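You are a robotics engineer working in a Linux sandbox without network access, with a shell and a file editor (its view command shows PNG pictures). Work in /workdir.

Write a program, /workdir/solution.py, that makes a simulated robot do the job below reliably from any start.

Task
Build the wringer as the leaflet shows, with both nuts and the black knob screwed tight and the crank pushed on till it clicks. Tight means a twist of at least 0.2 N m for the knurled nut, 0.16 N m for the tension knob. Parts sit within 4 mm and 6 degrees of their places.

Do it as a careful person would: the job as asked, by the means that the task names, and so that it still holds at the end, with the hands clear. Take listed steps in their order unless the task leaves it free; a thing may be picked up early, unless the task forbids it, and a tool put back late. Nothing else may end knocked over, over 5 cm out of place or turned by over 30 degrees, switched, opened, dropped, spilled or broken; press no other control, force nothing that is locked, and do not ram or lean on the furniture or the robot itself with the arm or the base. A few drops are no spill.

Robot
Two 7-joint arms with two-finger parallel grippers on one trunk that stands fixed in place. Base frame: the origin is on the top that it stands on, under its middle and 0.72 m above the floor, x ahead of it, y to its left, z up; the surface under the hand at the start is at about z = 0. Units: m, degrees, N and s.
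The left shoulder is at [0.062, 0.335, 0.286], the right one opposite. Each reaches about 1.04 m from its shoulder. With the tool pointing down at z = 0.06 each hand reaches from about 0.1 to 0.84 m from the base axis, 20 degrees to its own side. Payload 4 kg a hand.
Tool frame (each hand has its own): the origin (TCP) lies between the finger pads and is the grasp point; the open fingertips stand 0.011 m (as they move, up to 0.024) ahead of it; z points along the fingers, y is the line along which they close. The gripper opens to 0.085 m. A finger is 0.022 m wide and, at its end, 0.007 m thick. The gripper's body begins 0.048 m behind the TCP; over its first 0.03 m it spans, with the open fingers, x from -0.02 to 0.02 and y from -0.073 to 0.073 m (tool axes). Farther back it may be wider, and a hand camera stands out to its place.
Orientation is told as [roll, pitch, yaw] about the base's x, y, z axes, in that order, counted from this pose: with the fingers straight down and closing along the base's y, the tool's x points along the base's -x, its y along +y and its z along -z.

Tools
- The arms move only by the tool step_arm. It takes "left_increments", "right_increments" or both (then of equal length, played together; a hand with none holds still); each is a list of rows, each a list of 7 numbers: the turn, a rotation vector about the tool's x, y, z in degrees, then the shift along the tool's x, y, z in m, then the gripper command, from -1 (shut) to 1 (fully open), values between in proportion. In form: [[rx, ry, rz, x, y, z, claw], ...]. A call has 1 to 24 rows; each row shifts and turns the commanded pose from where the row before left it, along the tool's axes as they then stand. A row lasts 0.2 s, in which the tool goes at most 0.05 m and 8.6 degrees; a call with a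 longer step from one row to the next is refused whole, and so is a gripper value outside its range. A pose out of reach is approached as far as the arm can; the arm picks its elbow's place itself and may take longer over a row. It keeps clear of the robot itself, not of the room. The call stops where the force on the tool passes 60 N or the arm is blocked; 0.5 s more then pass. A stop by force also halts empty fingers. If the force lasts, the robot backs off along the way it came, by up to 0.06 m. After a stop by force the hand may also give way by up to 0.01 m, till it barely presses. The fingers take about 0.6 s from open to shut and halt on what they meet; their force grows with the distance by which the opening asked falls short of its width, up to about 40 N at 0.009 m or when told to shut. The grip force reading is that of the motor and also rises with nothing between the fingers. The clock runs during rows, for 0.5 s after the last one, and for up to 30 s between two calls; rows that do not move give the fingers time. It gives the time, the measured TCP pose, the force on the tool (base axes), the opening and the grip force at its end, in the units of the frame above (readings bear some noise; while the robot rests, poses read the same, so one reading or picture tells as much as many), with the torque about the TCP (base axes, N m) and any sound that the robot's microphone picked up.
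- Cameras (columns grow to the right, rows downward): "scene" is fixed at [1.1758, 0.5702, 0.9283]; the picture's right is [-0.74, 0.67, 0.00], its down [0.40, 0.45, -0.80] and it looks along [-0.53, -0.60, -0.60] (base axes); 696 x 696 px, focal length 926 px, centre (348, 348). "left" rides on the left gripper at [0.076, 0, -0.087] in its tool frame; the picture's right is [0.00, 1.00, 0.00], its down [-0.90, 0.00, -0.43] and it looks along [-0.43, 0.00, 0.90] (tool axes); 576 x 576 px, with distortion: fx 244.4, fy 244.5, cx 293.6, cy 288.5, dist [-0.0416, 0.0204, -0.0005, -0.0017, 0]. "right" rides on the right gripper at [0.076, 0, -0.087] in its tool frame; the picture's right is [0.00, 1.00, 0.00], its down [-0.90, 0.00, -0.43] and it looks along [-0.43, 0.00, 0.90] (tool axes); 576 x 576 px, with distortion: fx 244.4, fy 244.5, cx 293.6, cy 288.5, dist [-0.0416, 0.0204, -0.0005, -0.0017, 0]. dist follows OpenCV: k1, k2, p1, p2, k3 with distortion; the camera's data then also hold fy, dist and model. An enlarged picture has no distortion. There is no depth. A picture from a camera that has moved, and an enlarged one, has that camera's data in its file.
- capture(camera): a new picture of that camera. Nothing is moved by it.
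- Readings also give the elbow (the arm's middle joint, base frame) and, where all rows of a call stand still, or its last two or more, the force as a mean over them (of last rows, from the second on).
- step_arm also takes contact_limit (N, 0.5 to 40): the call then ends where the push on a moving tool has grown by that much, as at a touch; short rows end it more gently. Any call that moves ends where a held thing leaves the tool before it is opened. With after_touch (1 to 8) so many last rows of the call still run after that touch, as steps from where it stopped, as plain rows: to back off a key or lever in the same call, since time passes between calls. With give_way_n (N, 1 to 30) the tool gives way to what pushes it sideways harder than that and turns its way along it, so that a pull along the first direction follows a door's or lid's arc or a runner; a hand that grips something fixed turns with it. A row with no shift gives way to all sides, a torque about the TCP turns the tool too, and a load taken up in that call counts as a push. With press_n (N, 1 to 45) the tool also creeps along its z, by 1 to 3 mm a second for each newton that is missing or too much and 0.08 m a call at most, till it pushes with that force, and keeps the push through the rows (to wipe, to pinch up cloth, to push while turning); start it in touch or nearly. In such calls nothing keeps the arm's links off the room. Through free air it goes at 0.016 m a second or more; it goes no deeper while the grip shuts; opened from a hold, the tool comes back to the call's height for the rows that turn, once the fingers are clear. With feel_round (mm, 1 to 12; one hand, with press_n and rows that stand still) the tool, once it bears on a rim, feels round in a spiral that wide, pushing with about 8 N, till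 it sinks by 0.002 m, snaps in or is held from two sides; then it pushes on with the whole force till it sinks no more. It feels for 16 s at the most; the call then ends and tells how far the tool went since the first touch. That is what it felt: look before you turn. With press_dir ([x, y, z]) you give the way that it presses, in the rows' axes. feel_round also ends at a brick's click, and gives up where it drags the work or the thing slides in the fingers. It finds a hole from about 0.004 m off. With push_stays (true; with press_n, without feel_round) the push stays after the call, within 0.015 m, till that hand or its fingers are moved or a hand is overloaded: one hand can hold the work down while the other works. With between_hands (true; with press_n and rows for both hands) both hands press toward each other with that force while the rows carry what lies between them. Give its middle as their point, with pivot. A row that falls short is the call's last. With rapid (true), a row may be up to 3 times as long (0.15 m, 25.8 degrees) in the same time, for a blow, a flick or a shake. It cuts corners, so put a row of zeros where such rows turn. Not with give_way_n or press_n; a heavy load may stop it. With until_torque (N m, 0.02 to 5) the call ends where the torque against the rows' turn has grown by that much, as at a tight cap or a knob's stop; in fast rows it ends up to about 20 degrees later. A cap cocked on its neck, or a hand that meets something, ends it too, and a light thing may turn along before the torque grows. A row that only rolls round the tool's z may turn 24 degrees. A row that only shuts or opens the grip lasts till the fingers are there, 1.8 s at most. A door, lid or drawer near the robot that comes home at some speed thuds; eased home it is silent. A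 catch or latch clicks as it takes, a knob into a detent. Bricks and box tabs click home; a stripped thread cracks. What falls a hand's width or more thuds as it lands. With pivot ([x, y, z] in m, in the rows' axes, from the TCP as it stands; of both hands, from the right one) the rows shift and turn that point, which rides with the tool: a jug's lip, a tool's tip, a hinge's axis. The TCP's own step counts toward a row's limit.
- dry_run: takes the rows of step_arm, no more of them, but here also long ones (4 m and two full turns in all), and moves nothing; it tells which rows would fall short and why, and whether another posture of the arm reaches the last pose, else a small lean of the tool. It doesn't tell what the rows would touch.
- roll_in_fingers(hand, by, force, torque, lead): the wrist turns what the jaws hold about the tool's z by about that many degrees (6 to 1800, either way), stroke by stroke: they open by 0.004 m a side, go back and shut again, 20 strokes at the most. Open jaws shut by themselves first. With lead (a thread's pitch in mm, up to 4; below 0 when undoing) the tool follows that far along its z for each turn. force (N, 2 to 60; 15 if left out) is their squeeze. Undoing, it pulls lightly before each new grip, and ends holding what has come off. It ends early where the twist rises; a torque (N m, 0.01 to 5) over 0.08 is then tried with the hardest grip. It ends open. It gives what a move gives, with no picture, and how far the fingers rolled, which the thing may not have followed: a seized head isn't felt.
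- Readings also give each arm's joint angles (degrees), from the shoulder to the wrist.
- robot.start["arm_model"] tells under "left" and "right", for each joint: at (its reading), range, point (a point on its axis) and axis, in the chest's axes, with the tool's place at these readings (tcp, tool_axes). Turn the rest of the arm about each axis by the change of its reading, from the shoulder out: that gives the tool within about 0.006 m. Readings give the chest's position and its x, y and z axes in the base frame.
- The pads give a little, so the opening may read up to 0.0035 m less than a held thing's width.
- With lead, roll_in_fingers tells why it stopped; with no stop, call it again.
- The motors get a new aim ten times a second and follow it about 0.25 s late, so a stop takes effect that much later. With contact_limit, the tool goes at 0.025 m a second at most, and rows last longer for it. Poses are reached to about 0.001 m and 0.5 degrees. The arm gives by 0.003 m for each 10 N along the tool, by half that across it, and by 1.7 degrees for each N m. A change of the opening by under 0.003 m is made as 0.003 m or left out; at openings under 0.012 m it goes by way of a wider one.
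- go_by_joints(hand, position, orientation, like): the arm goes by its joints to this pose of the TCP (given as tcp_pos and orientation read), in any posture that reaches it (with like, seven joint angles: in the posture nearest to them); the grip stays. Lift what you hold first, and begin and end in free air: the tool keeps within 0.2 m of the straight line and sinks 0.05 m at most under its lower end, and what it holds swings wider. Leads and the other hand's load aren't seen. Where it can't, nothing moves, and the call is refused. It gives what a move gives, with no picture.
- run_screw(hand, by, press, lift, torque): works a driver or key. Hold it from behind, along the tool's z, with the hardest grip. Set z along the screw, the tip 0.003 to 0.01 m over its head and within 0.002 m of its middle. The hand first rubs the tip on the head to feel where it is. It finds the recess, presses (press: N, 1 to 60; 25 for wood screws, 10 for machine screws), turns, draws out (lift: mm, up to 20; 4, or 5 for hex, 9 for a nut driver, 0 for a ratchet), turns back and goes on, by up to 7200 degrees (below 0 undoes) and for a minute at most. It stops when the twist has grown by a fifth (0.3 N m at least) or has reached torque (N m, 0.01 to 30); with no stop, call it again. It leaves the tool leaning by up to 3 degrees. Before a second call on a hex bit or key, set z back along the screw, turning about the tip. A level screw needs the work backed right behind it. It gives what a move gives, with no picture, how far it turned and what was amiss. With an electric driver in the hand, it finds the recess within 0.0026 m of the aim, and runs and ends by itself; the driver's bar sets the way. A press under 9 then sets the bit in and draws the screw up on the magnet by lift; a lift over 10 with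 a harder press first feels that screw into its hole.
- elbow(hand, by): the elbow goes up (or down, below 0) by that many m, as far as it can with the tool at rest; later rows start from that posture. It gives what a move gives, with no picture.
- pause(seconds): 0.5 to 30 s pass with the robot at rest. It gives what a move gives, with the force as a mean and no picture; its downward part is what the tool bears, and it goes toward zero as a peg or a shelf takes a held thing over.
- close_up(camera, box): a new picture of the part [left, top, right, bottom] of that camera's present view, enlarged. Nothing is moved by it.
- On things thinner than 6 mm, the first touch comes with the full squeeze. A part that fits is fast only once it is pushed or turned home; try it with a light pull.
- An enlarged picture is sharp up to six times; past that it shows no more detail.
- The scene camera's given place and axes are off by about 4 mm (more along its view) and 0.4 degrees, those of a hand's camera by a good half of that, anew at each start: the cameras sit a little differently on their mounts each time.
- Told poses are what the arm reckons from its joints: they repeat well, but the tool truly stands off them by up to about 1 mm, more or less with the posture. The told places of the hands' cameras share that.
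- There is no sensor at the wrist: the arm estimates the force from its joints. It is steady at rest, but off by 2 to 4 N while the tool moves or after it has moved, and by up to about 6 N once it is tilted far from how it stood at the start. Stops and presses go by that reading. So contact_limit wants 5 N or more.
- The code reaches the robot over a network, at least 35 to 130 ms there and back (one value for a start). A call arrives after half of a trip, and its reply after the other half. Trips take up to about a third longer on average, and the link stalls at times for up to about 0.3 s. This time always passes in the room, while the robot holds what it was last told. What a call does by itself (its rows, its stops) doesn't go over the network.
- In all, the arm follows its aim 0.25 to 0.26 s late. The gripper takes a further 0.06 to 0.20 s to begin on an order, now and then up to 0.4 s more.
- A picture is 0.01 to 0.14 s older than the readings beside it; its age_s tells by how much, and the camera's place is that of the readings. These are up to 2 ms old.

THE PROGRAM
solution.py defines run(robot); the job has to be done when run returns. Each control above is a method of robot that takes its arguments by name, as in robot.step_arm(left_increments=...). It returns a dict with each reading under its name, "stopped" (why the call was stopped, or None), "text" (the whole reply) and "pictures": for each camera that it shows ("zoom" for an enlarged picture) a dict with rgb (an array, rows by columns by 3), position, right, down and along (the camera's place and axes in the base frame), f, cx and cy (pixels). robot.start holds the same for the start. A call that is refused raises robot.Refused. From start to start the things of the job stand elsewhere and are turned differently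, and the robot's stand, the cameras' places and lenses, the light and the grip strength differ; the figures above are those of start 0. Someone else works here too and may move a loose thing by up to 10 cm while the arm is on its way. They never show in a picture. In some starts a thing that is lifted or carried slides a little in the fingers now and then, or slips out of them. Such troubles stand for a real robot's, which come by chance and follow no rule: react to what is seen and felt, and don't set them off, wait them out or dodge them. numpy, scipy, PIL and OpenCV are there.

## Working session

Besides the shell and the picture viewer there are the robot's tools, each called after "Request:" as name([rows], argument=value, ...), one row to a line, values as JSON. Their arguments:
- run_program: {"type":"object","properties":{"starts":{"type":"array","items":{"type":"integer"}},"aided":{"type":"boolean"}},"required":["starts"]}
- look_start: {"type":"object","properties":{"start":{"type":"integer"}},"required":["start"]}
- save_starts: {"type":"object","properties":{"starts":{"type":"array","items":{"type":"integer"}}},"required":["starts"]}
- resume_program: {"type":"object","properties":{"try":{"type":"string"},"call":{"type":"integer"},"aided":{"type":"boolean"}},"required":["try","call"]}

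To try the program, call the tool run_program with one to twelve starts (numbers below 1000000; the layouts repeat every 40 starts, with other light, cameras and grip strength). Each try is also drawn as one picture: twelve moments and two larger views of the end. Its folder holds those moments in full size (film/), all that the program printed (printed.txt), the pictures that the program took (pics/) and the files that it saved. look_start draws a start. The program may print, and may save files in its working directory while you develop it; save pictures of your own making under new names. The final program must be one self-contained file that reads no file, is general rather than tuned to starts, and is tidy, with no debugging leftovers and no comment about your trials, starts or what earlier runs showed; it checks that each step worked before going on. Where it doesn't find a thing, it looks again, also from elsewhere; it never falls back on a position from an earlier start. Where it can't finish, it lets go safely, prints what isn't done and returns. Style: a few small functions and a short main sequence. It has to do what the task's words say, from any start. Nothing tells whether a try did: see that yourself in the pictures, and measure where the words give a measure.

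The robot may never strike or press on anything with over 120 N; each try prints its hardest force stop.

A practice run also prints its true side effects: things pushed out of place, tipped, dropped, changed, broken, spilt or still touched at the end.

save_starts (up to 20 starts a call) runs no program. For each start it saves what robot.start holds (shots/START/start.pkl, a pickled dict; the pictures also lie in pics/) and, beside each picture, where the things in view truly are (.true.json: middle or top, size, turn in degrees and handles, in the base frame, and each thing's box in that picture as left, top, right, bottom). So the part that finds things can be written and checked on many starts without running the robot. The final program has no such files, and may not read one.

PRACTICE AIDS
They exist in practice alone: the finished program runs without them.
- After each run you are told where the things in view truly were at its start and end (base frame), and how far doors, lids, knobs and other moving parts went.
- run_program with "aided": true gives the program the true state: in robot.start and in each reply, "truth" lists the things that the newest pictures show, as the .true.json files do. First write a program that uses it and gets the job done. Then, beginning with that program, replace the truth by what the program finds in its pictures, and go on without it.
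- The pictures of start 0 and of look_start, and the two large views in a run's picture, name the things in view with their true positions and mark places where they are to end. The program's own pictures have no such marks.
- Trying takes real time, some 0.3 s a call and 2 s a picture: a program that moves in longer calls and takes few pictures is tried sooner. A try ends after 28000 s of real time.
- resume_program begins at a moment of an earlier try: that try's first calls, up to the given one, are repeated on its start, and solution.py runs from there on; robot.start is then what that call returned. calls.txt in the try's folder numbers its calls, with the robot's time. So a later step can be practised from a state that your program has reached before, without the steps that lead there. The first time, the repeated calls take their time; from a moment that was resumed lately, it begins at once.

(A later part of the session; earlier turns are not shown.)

View /workdir/dev/check_77021.png

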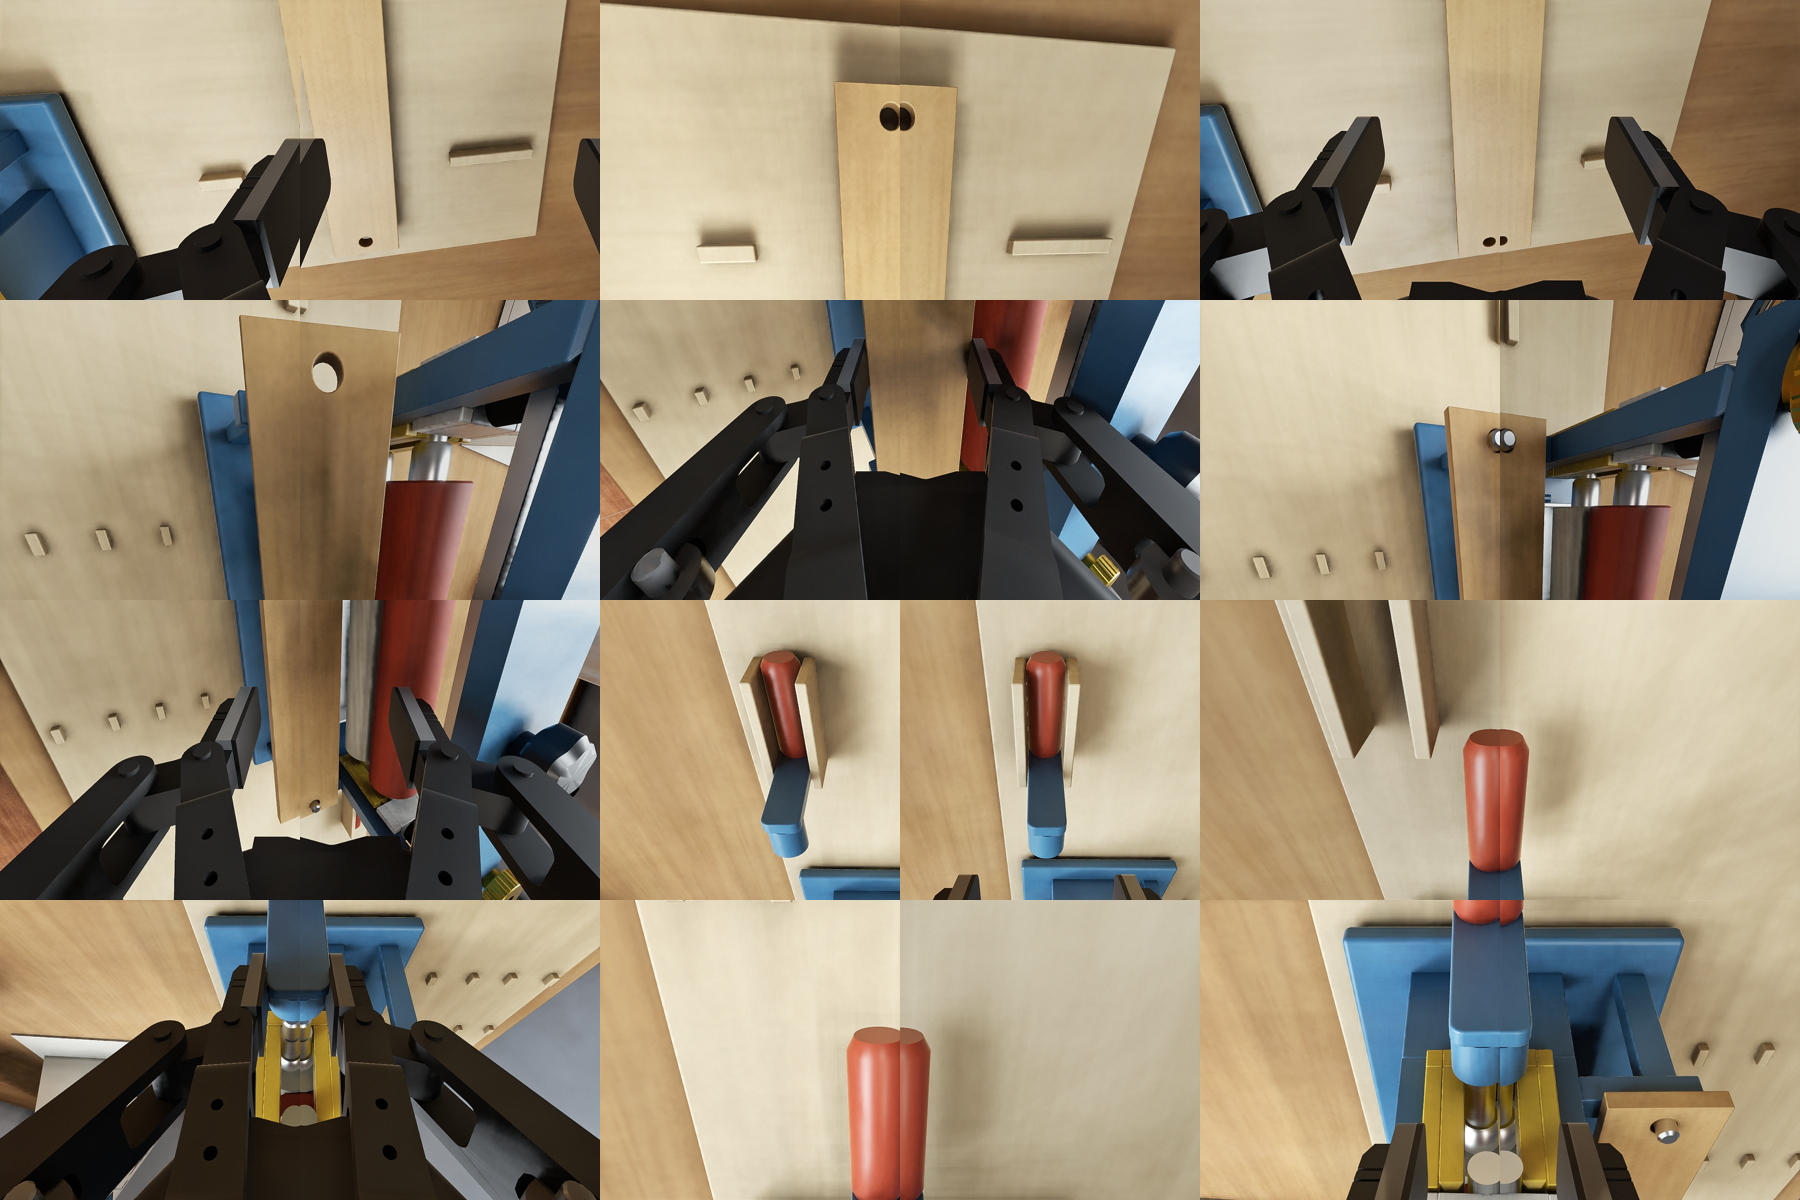

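Request:
run_program(starts=[78000,78004,78008,78012,78016,78020,78024,78028,78032,78036])

```text
start 78000: the program ran to its end; ended at 1542 s after 570 calls; force stops 0; side effects: none; picture: runs/041_start78000/film.png
truly, at the start (base frame, m): drip pan middle [0.379, 0.106, 0.02], turned -2.0 degrees; drive roller middle [0.491, -0.321, 0.03], turned 180.0 degrees; pressure roller middle [0.564, -0.33, 0.03], turned 180.0 degrees; bearing fork middle [0.4, -0.115, 0.039], turned 90.0 degrees; pressure block middle [0.48, -0.12, 0.032], turned 90.0 degrees; rubber buffer middle [0.578, -0.148, 0.017], turned 39.0 degrees; bearing fork middle [0.341, -0.119, 0.039], turned -105.0 degrees; pressure block middle [0.353, -0.065, 0.032], turned 17.0 degrees; rubber buffer middle [0.542, -0.078, 0.017], turned -110.0 degrees; pressure bar middle [0.435, -0.545, 0.021], turned 180.0 degrees; bridge plate middle [0.468, -0.776, 0.015], turned -177.0 degrees; feed board middle [0.435, -0.623, 0.021], turned 180.0 degrees; knurled nut middle [0.541, 0.113, 0.013], turned -2.0 degrees; knurled nut middle [0.607, -0.069, 0.009], turned 33.0 degrees; tension knob middle [0.53, 0.032, 0.027], turned 97.0 degrees; crank middle [0.311, -0.044, 0.049], turned -180.0 degrees
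truly, at the end (base frame, m): drip pan middle [0.352, -0.33, 0.037], turned -90.0 degrees; drive roller middle [0.35, -0.323, 0.094], turned 180.0 degrees; pressure roller middle [0.352, -0.332, 0.135], turned -180.0 degrees; bearing fork middle [0.351, -0.456, 0.109], turned 90.0 degrees; pressure block middle [0.35, -0.456, 0.164], turned 90.0 degrees; rubber buffer middle [0.35, -0.456, 0.171], turned 26.0 degrees; bearing fork middle [0.351, -0.206, 0.109], turned -90.0 degrees; pressure block middle [0.35, -0.206, 0.164], turned 90.0 degrees; rubber buffer middle [0.35, -0.205, 0.171], turned -133.0 degrees; pressure bar middle [0.35, -0.33, 0.183], turned 90.0 degrees; bridge plate middle [0.351, -0.33, 0.206], turned 90.0 degrees; feed board middle [0.413, -0.331, 0.105], turned 90.0 degrees; knurled nut middle [0.328, -0.205, 0.22], turned -66.0 degrees; knurled nut middle [0.374, -0.455, 0.22], turned 4.0 degrees; tension knob middle [0.351, -0.33, 0.212], turned 151.0 degrees; crank middle [0.35, -0.15, 0.065], turned -178.0 degrees
Trying again: the fingers did not close on the part.
Trying again: the buffer is no longer where it was.

start 78004: the program ran to its end; ended at 1349 s after 487 calls; force stops 0; side effects: none; picture: runs/041_start78004/film.png
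truly, at the start (base frame, m): drip pan middle [0.385, 0.055, 0.021], turned -180.0 degrees; drive roller middle [0.491, -0.321, 0.03], turned 180.0 degrees; pressure roller middle [0.564, -0.33, 0.03], turned 180.0 degrees; bearing fork middle [0.348, -0.133, 0.039], turned -25.0 degrees; pressure block middle [0.402, -0.125, 0.032], turned -71.0 degrees; rubber buffer middle [0.555, -0.14, 0.017], turned 63.0 degrees; bearing fork middle [0.41, -0.064, 0.039], turned -103.0 degrees; pressure block middle [0.511, -0.067, 0.032], turned 164.0 degrees; rubber buffer middle [0.606, -0.112, 0.012], turned 89.0 degrees; pressure bar middle [0.435, -0.545, 0.021], turned -180.0 degrees; bridge plate middle [0.435, -0.715, 0.024], turned -180.0 degrees; feed board middle [0.435, -0.623, 0.021], turned -180.0 degrees; knurled nut middle [0.605, -0.052, 0.009], turned 144.0 degrees; knurled nut middle [0.558, 0.013, 0.017], turned -158.0 degrees; tension knob middle [0.593, 0.149, 0.012], turned 113.0 degrees; crank middle [0.311, -0.044, 0.049], turned -180.0 degrees
truly, at the end (base frame, m): drip pan middle [0.351, -0.33, 0.037], turned 90.0 degrees; drive roller middle [0.35, -0.323, 0.094], turned 180.0 degrees; pressure roller middle [0.351, -0.332, 0.135], turned 180.0 degrees; bearing fork middle [0.35, -0.206, 0.109], turned -90.0 degrees; pressure block middle [0.349, -0.456, 0.164], turned -90.0 degrees; rubber buffer middle [0.349, -0.456, 0.171], turned 47.0 degrees; bearing fork middle [0.35, -0.456, 0.109], turned -90.0 degrees; pressure block middle [0.349, -0.206, 0.164], turned 90.0 degrees; rubber buffer middle [0.348, -0.205, 0.171], turned 76.0 degrees; pressure bar middle [0.349, -0.33, 0.183], turned 90.0 degrees; bridge plate middle [0.35, -0.33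, 0.206], turned 90.0 degrees; feed board middle [0.411, -0.33, 0.105], turned 90.0 degrees; knurled nut middle [0.327, -0.205, 0.22], turned 86.0 degrees; knurled nut middle [0.373, -0.455, 0.22], turned 136.0 degrees; tension knob middle [0.35, -0.33, 0.212], turned 153.0 degrees; crank middle [0.351, -0.15, 0.065], turned -1.0 degrees

start 78008: the program ran to its end; ended at 1402 s after 510 calls; force stops 0; side effects: none; picture: runs/041_start78008/film.png
truly, at the start (base frame, m): drip pan middle [0.412, 0.113, 0.02], turned 72.0 degrees; drive roller middle [0.491, -0.321, 0.03], turned 180.0 degrees; pressure roller middle [0.564, -0.33, 0.03], turned 180.0 degrees; bearing fork middle [0.319, -0.146, 0.039], turned -150.0 degrees; pressure block middle [0.379, -0.144, 0.032], turned 117.0 degrees; rubber buffer middle [0.531, -0.13, 0.017], turned 84.0 degrees; bearing fork middle [0.557, -0.06, 0.039], turned -107.0 degrees; pressure block middle [0.48, -0.065, 0.032], turned 90.0 degrees; rubber buffer middle [0.481, -0.107, 0.017], turned 96.0 degrees; pressure bar middle [0.435, -0.545, 0.021], turned 180.0 degrees; bridge plate middle [0.402, -0.75, 0.023], turned 15.0 degrees; feed board middle [0.435, -0.623, 0.021], turned 180.0 degrees; knurled nut middle [0.605, 0.021, 0.01], turned 10.0 degrees; knurled nut middle [0.318, 0.056, 0.017], turned 177.0 degrees; tension knob middle [0.509, 0.072, 0.027], turned -179.0 degrees; crank middle [0.311, -0.044, 0.049], turned -180.0 degrees
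truly, at the end (base frame, m): drip pan middle [0.35, -0.329, 0.037], turned -90.0 degrees; drive roller middle [0.349, -0.322, 0.094], turned 180.0 degrees; pressure roller middle [0.35, -0.332, 0.135], turned 180.0 degrees; bearing fork middle [0.35, -0.206, 0.109], turned 90.0 degrees; pressure block middle [0.349, -0.205, 0.164], turned 90.0 degrees; rubber buffer middle [0.349, -0.206, 0.171], turned 58.0 degrees; bearing fork middle [0.35, -0.456, 0.109], turned -90.0 degrees; pressure block middle [0.349, -0.456, 0.164], turned 90.0 degrees; rubber buffer middle [0.349, -0.455, 0.171], turned 68.0 degrees; bridge plate middle [0.35, -0.329, 0.206], turned -90.0 degrees; feed board middle [0.411, -0.33, 0.105], turned 90.0 degrees; knurled nut middle [0.327, -0.205, 0.22], turned -37.0 degrees; knurled nut middle [0.372, -0.455, 0.22], turned 90.0 degrees; tension knob middle [0.35, -0.329, 0.212], turned 151.0 degrees; crank middle [0.349, -0.149, 0.065], turned -180.0 degrees; wringer frame middle [0.362, -0.33, 0.117], turned 90.0 degrees

start 78012: the program ran to its end; ended at 1483 s after 547 calls; force stops 0; side effects: none; picture: runs/041_start78012/film.png
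truly, at the start (base frame, m): drip pan middle [0.435, 0.005, 0.021], turned 180.0 degrees; drive roller middle [0.541, -0.371, 0.03], turned 180.0 degrees; pressure roller middle [0.614, -0.38, 0.03], turned 180.0 degrees; bearing fork middle [0.627, -0.13, 0.039], turned -57.0 degrees; pressure block middle [0.517, -0.157, 0.032], turned -75.0 degrees; rubber buffer middle [0.436, -0.136, 0.017], turned 95.0 degrees; bearing fork middle [0.382, -0.178, 0.039], turned 151.0 degrees; pressure block middle [0.53, -0.115, 0.032], turned 90.0 degrees; rubber buffer middle [0.662, -0.186, 0.01], turned -91.0 degrees; pressure bar middle [0.485, -0.595, 0.021], turned 180.0 degrees; bridge plate middle [0.478, -0.821, 0.019], turned -164.0 degrees; feed board middle [0.485, -0.673, 0.021], turned 180.0 degrees; knurled nut middle [0.575, 0.06, 0.009], turned -76.0 degrees; knurled nut middle [0.653, -0.008, 0.012], turned -47.0 degrees; tension knob middle [0.553, -0.055, 0.036], turned 90.0 degrees; crank middle [0.361, -0.094, 0.049], turned -180.0 degrees
truly, at the end (base frame, m): drip pan middle [0.401, -0.381, 0.037], turned 90.0 degrees; drive roller middle [0.4, -0.373, 0.094], turned 180.0 degrees; pressure roller middle [0.401, -0.381, 0.135], turned 180.0 degrees; bearing fork middle [0.4, -0.506, 0.109], turned -90.0 degrees; pressure block middle [0.4, -0.506, 0.164], turned -90.0 degrees; rubber buffer middle [0.399, -0.505, 0.171], turned 70.0 degrees; bearing fork middle [0.4, -0.256, 0.109], turned 90.0 degrees; pressure block middle [0.4, -0.256, 0.164], turned 90.0 degrees; rubber buffer middle [0.399, -0.255, 0.171], turned -6.0 degrees; pressure bar middle [0.4, -0.382, 0.183], turned 90.0 degrees; bridge plate middle [0.4, -0.381, 0.206], turned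 -90.0 degrees; feed board middle [0.462, -0.38, 0.105], turned 90.0 degrees; knurled nut middle [0.423, -0.505, 0.22], turned 175.0 degrees; knurled nut middle [0.377, -0.255, 0.22], turned -117.0 degrees; tension knob middle [0.4, -0.381, 0.212], turned 76.0 degrees; crank middle [0.402, -0.2, 0.065], turned -1.0 degrees
Trying again: the bridge slipped out.
Trying again: the nut slipped out.

start 78016: the program ran to its end; ended at 1360 s after 486 calls; force stops 0; side effects: none; picture: runs/041_start78016/film.png
truly, at the start (base frame, m): drip pan middle [0.435, 0.105, 0.021], turned -180.0 degrees; drive roller middle [0.541, -0.271, 0.03], turned 180.0 degrees; pressure roller middle [0.614, -0.28, 0.03], turned 180.0 degrees; bearing fork middle [0.436, -0.037, 0.039], turned -61.0 degrees; pressure block middle [0.379, -0.072, 0.032], turned -164.0 degrees; rubber buffer middle [0.622, -0.096, 0.017], turned -140.0 degrees; bearing fork middle [0.501, -0.066, 0.039], turned -169.0 degrees; pressure block middle [0.53, -0.015, 0.032], turned 90.0 degrees; rubber buffer middle [0.557, -0.063, 0.017], turned 7.0 degrees; pressure bar middle [0.485, -0.495, 0.021], turned 180.0 degrees; bridge plate middle [0.457, -0.703, 0.021], turned -6.0 degrees; feed board middle [0.485, -0.573, 0.021], turned 180.0 degrees; knurled nut middle [0.656, 0.053, 0.009], turned 60.0 degrees; knurled nut middle [0.659, 0.115, 0.008], turned 30.0 degrees; tension knob middle [0.588, 0.1, 0.027], turned -3.0 degrees; crank middle [0.361, 0.006, 0.049], turned -180.0 degrees
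truly, at the end (base frame, m): drip pan middle [0.401, -0.281, 0.037], turned 90.0 degrees; drive roller middle [0.4, -0.273, 0.094], turned 0.0 degrees; pressure roller middle [0.401, -0.282, 0.135], turned 0.0 degrees; bearing fork middle [0.4, -0.406, 0.109], turned -90.0 degrees; pressure block middle [0.4, -0.156, 0.164], turned 90.0 degrees; rubber buffer middle [0.4, -0.406, 0.171], turned -163.0 degrees; bearing fork middle [0.4, -0.156, 0.109], turned 90.0 degrees; pressure block middle [0.4, -0.406, 0.164], turned 90.0 degrees; rubber buffer middle [0.399, -0.156, 0.171], turned -26.0 degrees; pressure bar middle [0.399, -0.282, 0.183], turned 90.0 degrees; bridge plate middle [0.401, -0.279, 0.206], turned 90.0 degrees; feed board middle [0.461, -0.28, 0.105], turned -90.0 degrees; knurled nut middle [0.377, -0.155, 0.22], turned 32.0 degrees; knurled nut middle [0.423, -0.405, 0.22], turned 7.0 degrees; tension knob middle [0.401, -0.279, 0.212], turned 166.0 degrees; crank middle [0.401, -0.1, 0.065], turned -1.0 degrees

start 78020: the program ran to its end; ended at 1494 s after 542 calls; force stops 0; side effects: none; picture: runs/041_start78020/film.png
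truly, at the start (base frame, m): drip pan middle [0.42, 0.054, 0.02], turned 180.0 degrees; drive roller middle [0.491, -0.371, 0.03], turned 180.0 degrees; pressure roller middle [0.564, -0.38, 0.03], turned 180.0 degrees; bearing fork middle [0.58, -0.136, 0.039], turned 81.0 degrees; pressure block middle [0.436, -0.169, 0.032], turned 110.0 degrees; rubber buffer middle [0.592, -0.189, 0.017], turned -11.0 degrees; bearing fork middle [0.488, -0.098, 0.039], turned 76.0 degrees; pressure block middle [0.387, -0.194, 0.032], turned -175.0 degrees; rubber buffer middle [0.338, -0.163, 0.017], turned -26.0 degrees; pressure bar middle [0.435, -0.595, 0.021], turned 180.0 degrees; bridge plate middle [0.402, -0.819, 0.018], turned -155.0 degrees; feed board middle [0.435, -0.673, 0.021], turned 180.0 degrees; knurled nut middle [0.591, -0.077, 0.017], turned 153.0 degrees; knurled nut middle [0.536, -0.034, 0.017], turned -77.0 degrees; tension knob middle [0.442, -0.012, 0.026], turned -73.0 degrees; crank middle [0.311, -0.094, 0.049], turned -180.0 degrees
truly, at the end (base frame, m): drip pan middle [0.35, -0.381, 0.037], turned 90.0 degrees; drive roller middle [0.35, -0.373, 0.094], turned 180.0 degrees; pressure roller middle [0.349, -0.382, 0.135], turned 180.0 degrees; bearing fork middle [0.348, -0.506, 0.109], turned 90.0 degrees; pressure block middle [0.349, -0.506, 0.164], turned 90.0 degrees; rubber buffer middle [0.35, -0.255, 0.171], turned -44.0 degrees; bearing fork middle [0.35, -0.256, 0.109], turned 90.0 degrees; pressure block middle [0.35, -0.256, 0.164], turned 90.0 degrees; rubber buffer middle [0.349, -0.505, 0.171], turned -8.0 degrees; pressure bar middle [0.351, -0.381, 0.183], turned 90.0 degrees; bridge plate middle [0.349, -0.38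, 0.206], turned 90.0 degrees; feed board middle [0.411, -0.38, 0.105], turned 90.0 degrees; knurled nut middle [0.327, -0.255, 0.22], turned 123.0 degrees; knurled nut middle [0.372, -0.505, 0.22], turned -163.0 degrees; tension knob middle [0.349, -0.38, 0.212], turned 16.0 degrees; crank middle [0.351, -0.2, 0.065], turned -1.0 degrees

start 78024: the program ran to its end; ended at 1324 s after 490 calls; force stops 0; side effects: none; picture: runs/041_start78024/film.png
truly, at the start (base frame, m): drip pan middle [0.328, 0.022, 0.021], turned 178.0 degrees; drive roller middle [0.541, -0.371, 0.03], turned 180.0 degrees; pressure roller middle [0.614, -0.38, 0.03], turned 180.0 degrees; bearing fork middle [0.396, -0.179, 0.039], turned 44.0 degrees; pressure block middle [0.531, -0.179, 0.032], turned -148.0 degrees; rubber buffer middle [0.639, -0.208, 0.017], turned -35.0 degrees; bearing fork middle [0.47, -0.122, 0.039], turned 28.0 degrees; pressure block middle [0.468, -0.195, 0.032], turned -69.0 degrees; rubber buffer middle [0.61, -0.12, 0.017], turned 90.0 degrees; pressure bar middle [0.485, -0.595, 0.021], turned 180.0 degrees; bridge plate middle [0.485, -0.765, 0.024], turned 180.0 degrees; feed board middle [0.485, -0.673, 0.021], turned 180.0 degrees; knurled nut middle [0.636, 0.046, 0.017], turned 10.0 degrees; knurled nut middle [0.587, 0.06, 0.009], turned -101.0 degrees; tension knob middle [0.553, -0.055, 0.036], turned 90.0 degrees; crank middle [0.361, -0.094, 0.049], turned -180.0 degrees
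truly, at the end (base frame, m): drip pan middle [0.4, -0.381, 0.037], turned 90.0 degrees; drive roller middle [0.4, -0.373, 0.094], turned 180.0 degrees; pressure roller middle [0.401, -0.382, 0.135], turned 180.0 degrees; bearing fork middle [0.4, -0.506, 0.109], turned 90.0 degrees; pressure block middle [0.399, -0.506, 0.164], turned -90.0 degrees; rubber buffer middle [0.4, -0.256, 0.171], turned -75.0 degrees; bearing fork middle [0.4, -0.256, 0.109], turned 90.0 degrees; pressure block middle [0.399, -0.256, 0.164], turned -90.0 degrees; rubber buffer middle [0.398, -0.506, 0.171], turned 73.0 degrees; pressure bar middle [0.399, -0.381, 0.183], turned 90.0 degrees; bridge plate middle [0.4, -0.38, 0.206], turned 90.0 degrees; feed board middle [0.461, -0.381, 0.105], turned -90.0 degrees; knurled nut middle [0.423, -0.505, 0.22], turned -84.0 degrees; knurled nut middle [0.377, -0.255, 0.22], turned -165.0 degrees; tension knob middle [0.4, -0.38, 0.212], turned 55.0 degrees; crank middle [0.401, -0.2, 0.065], turned -2.0 degrees

start 78028: the program ran to its end; ended at 1369 s after 510 calls; force stops 0; side effects: none; picture: runs/041_start78028/film.png
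truly, at the start (base frame, m): drip pan middle [0.385, 0.055, 0.021], turned 180.0 degrees; drive roller middle [0.491, -0.321, 0.03], turned 180.0 degrees; pressure roller middle [0.564, -0.33, 0.03], turned 180.0 degrees; bearing fork middle [0.366, -0.122, 0.039], turned -118.0 degrees; pressure block middle [0.521, -0.12, 0.032], turned 119.0 degrees; rubber buffer middle [0.592, -0.16, 0.017], turned -30.0 degrees; bearing fork middle [0.447, -0.083, 0.039], turned 152.0 degrees; pressure block middle [0.59, -0.099, 0.032], turned -172.0 degrees; rubber buffer middle [0.306, -0.15, 0.017], turned 176.0 degrees; pressure bar middle [0.435, -0.545, 0.021], turned 180.0 degrees; bridge plate middle [0.435, -0.715, 0.024], turned 180.0 degrees; feed board middle [0.435, -0.623, 0.021], turned 180.0 degrees; knurled nut middle [0.453, -0.009, 0.017], turned -124.0 degrees; knurled nut middle [0.379, -0.012, 0.017], turned -147.0 degrees; tension knob middle [0.552, -0.033, 0.027], turned 73.0 degrees; crank middle [0.311, -0.044, 0.049], turned -180.0 degrees
truly, at the end (base frame, m): drip pan middle [0.351, -0.331, 0.037], turned 90.0 degrees; drive roller middle [0.35, -0.323, 0.094], turned 180.0 degrees; pressure roller middle [0.351, -0.33, 0.135], turned 180.0 degrees; bearing fork middle [0.351, -0.206, 0.109], turned -90.0 degrees; pressure block middle [0.35, -0.456, 0.164], turned 90.0 degrees; rubber buffer middle [0.349, -0.457, 0.171], turned -79.0 degrees; bearing fork middle [0.35, -0.456, 0.109], turned 90.0 degrees; pressure block middle [0.35, -0.206, 0.164], turned 90.0 degrees; rubber buffer middle [0.349, -0.206, 0.171], turned 103.0 degrees; pressure bar middle [0.348, -0.332, 0.183], turned 90.0 degrees; bridge plate middle [0.351, -0.33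, 0.206], turned 90.0 degrees; feed board middle [0.412, -0.331, 0.105], turned 90.0 degrees; knurled nut middle [0.327, -0.206, 0.22], turned -144.0 degrees; knurled nut middle [0.373, -0.456, 0.22], turned 125.0 degrees; tension knob middle [0.351, -0.33, 0.212], turned -148.0 degrees; crank middle [0.351, -0.15, 0.065], turned -2.0 degrees

start 78032: the program ran to its end; ended at 1453 s after 529 calls; force stops 0; side effects: none; picture: runs/041_start78032/film.png
truly, at the start (base frame, m): drip pan middle [0.374, 0.098, 0.021], turned 155.0 degrees; drive roller middle [0.491, -0.321, 0.03], turned 180.0 degrees; pressure roller middle [0.564, -0.33, 0.03], turned 180.0 degrees; bearing fork middle [0.38, -0.102, 0.039], turned 121.0 degrees; pressure block middle [0.537, -0.137, 0.032], turned 3.0 degrees; rubber buffer middle [0.336, -0.157, 0.017], turned 84.0 degrees; bearing fork middle [0.4, -0.055, 0.039], turned 90.0 degrees; pressure block middle [0.41, -0.147, 0.032], turned 87.0 degrees; rubber buffer middle [0.539, -0.047, 0.017], turned -142.0 degrees; pressure bar middle [0.435, -0.545, 0.021], turned 180.0 degrees; bridge plate middle [0.435, -0.715, 0.024], turned 180.0 degrees; feed board middle [0.435, -0.623, 0.021], turned 180.0 degrees; knurled nut middle [0.511, 0.042, 0.017], turned -7.0 degrees; knurled nut middle [0.59, 0.072, 0.017], turned 119.0 degrees; tension knob middle [0.486, -0.035, 0.027], turned -32.0 degrees; crank middle [0.311, -0.044, 0.049], turned -180.0 degrees
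truly, at the end (base frame, m): drip pan middle [0.35, -0.331, 0.037], turned 90.0 degrees; drive roller middle [0.349, -0.323, 0.094], turned 180.0 degrees; pressure roller middle [0.35, -0.331, 0.135], turned 0.0 degrees; bearing fork middle [0.35, -0.456, 0.109], turned 90.0 degrees; pressure block middle [0.35, -0.456, 0.164], turned -90.0 degrees; rubber buffer middle [0.351, -0.207, 0.171], turned -13.0 degrees; bearing fork middle [0.35, -0.206, 0.109], turned 90.0 degrees; pressure block middle [0.35, -0.206, 0.164], turned 90.0 degrees; rubber buffer middle [0.351, -0.456, 0.171], turned -133.0 degrees; bridge plate middle [0.35, -0.33, 0.206], turned 90.0 degrees; feed board middle [0.411, -0.331, 0.105], turned 90.0 degrees; knurled nut middle [0.327, -0.206, 0.22], turned -65.0 degrees; knurled nut middle [0.373, -0.456, 0.22], turned 49.0 degrees; tension knob middle [0.35, -0.33, 0.212], turned 152.0 degrees; crank middle [0.349, -0.15, 0.065], turned -3.0 degrees; wringer frame middle [0.363, -0.331, 0.117], turned 90.0 degrees

start 78036: the program ran to its end; ended at 1466 s after 518 calls; force stops 0; side effects: none; picture: runs/041_start78036/film.png
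truly, at the start (base frame, m): drip pan middle [0.435, 0.105, 0.021], turned 180.0 degrees; drive roller middle [0.541, -0.271, 0.03], turned 180.0 degrees; pressure roller middle [0.614, -0.28, 0.03], turned 180.0 degrees; bearing fork middle [0.466, -0.049, 0.039], turned 76.0 degrees; pressure block middle [0.398, -0.086, 0.032], turned 4.0 degrees; rubber buffer middle [0.582, -0.061, 0.017], turned -148.0 degrees; bearing fork middle [0.425, 0.002, 0.039], turned -67.0 degrees; pressure block middle [0.574, -0.006, 0.032], turned 63.0 degrees; rubber buffer middle [0.655, -0.022, 0.013], turned -178.0 degrees; pressure bar middle [0.485, -0.495, 0.021], turned 180.0 degrees; bridge plate middle [0.534, -0.707, 0.02], turned 6.0 degrees; feed board middle [0.485, -0.573, 0.021], turned 180.0 degrees; knurled nut middle [0.564, 0.121, 0.017], turned -167.0 degrees; knurled nut middle [0.627, 0.164, 0.008], turned -172.0 degrees; tension knob middle [0.483, 0.031, 0.026], turned 89.0 degrees; crank middle [0.361, 0.006, 0.049], turned -180.0 degrees
truly, at the end (base frame, m): drip pan middle [0.4, -0.281, 0.037], turned 90.0 degrees; drive roller middle [0.4, -0.273, 0.094], turned 180.0 degrees; pressure roller middle [0.4, -0.281, 0.135], turned 0.0 degrees; bearing fork middle [0.4, -0.156, 0.109], turned 90.0 degrees; pressure block middle [0.4, -0.156, 0.164], turned -90.0 degrees; rubber buffer middle [0.4, -0.406, 0.171], turned -175.0 degrees; bearing fork middle [0.4, -0.406, 0.109], turned -90.0 degrees; pressure block middle [0.4, -0.406, 0.164], turned 90.0 degrees; rubber buffer middle [0.4, -0.155, 0.171], turned -176.0 degrees; bridge plate middle [0.4, -0.28, 0.206], turned 90.0 degrees; feed board middle [0.461, -0.28, 0.105], turned 90.0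 degrees; knurled nut middle [0.423, -0.405, 0.22], turned 110.0 degrees; knurled nut middle [0.377, -0.155, 0.22], turned 110.0 degrees; tension knob middle [0.4, -0.28, 0.212], turned 166.0 degrees; crank middle [0.4, -0.1, 0.065], turned -2.0 degrees; wringer frame middle [0.413, -0.28, 0.117], turned 90.0 degrees
```

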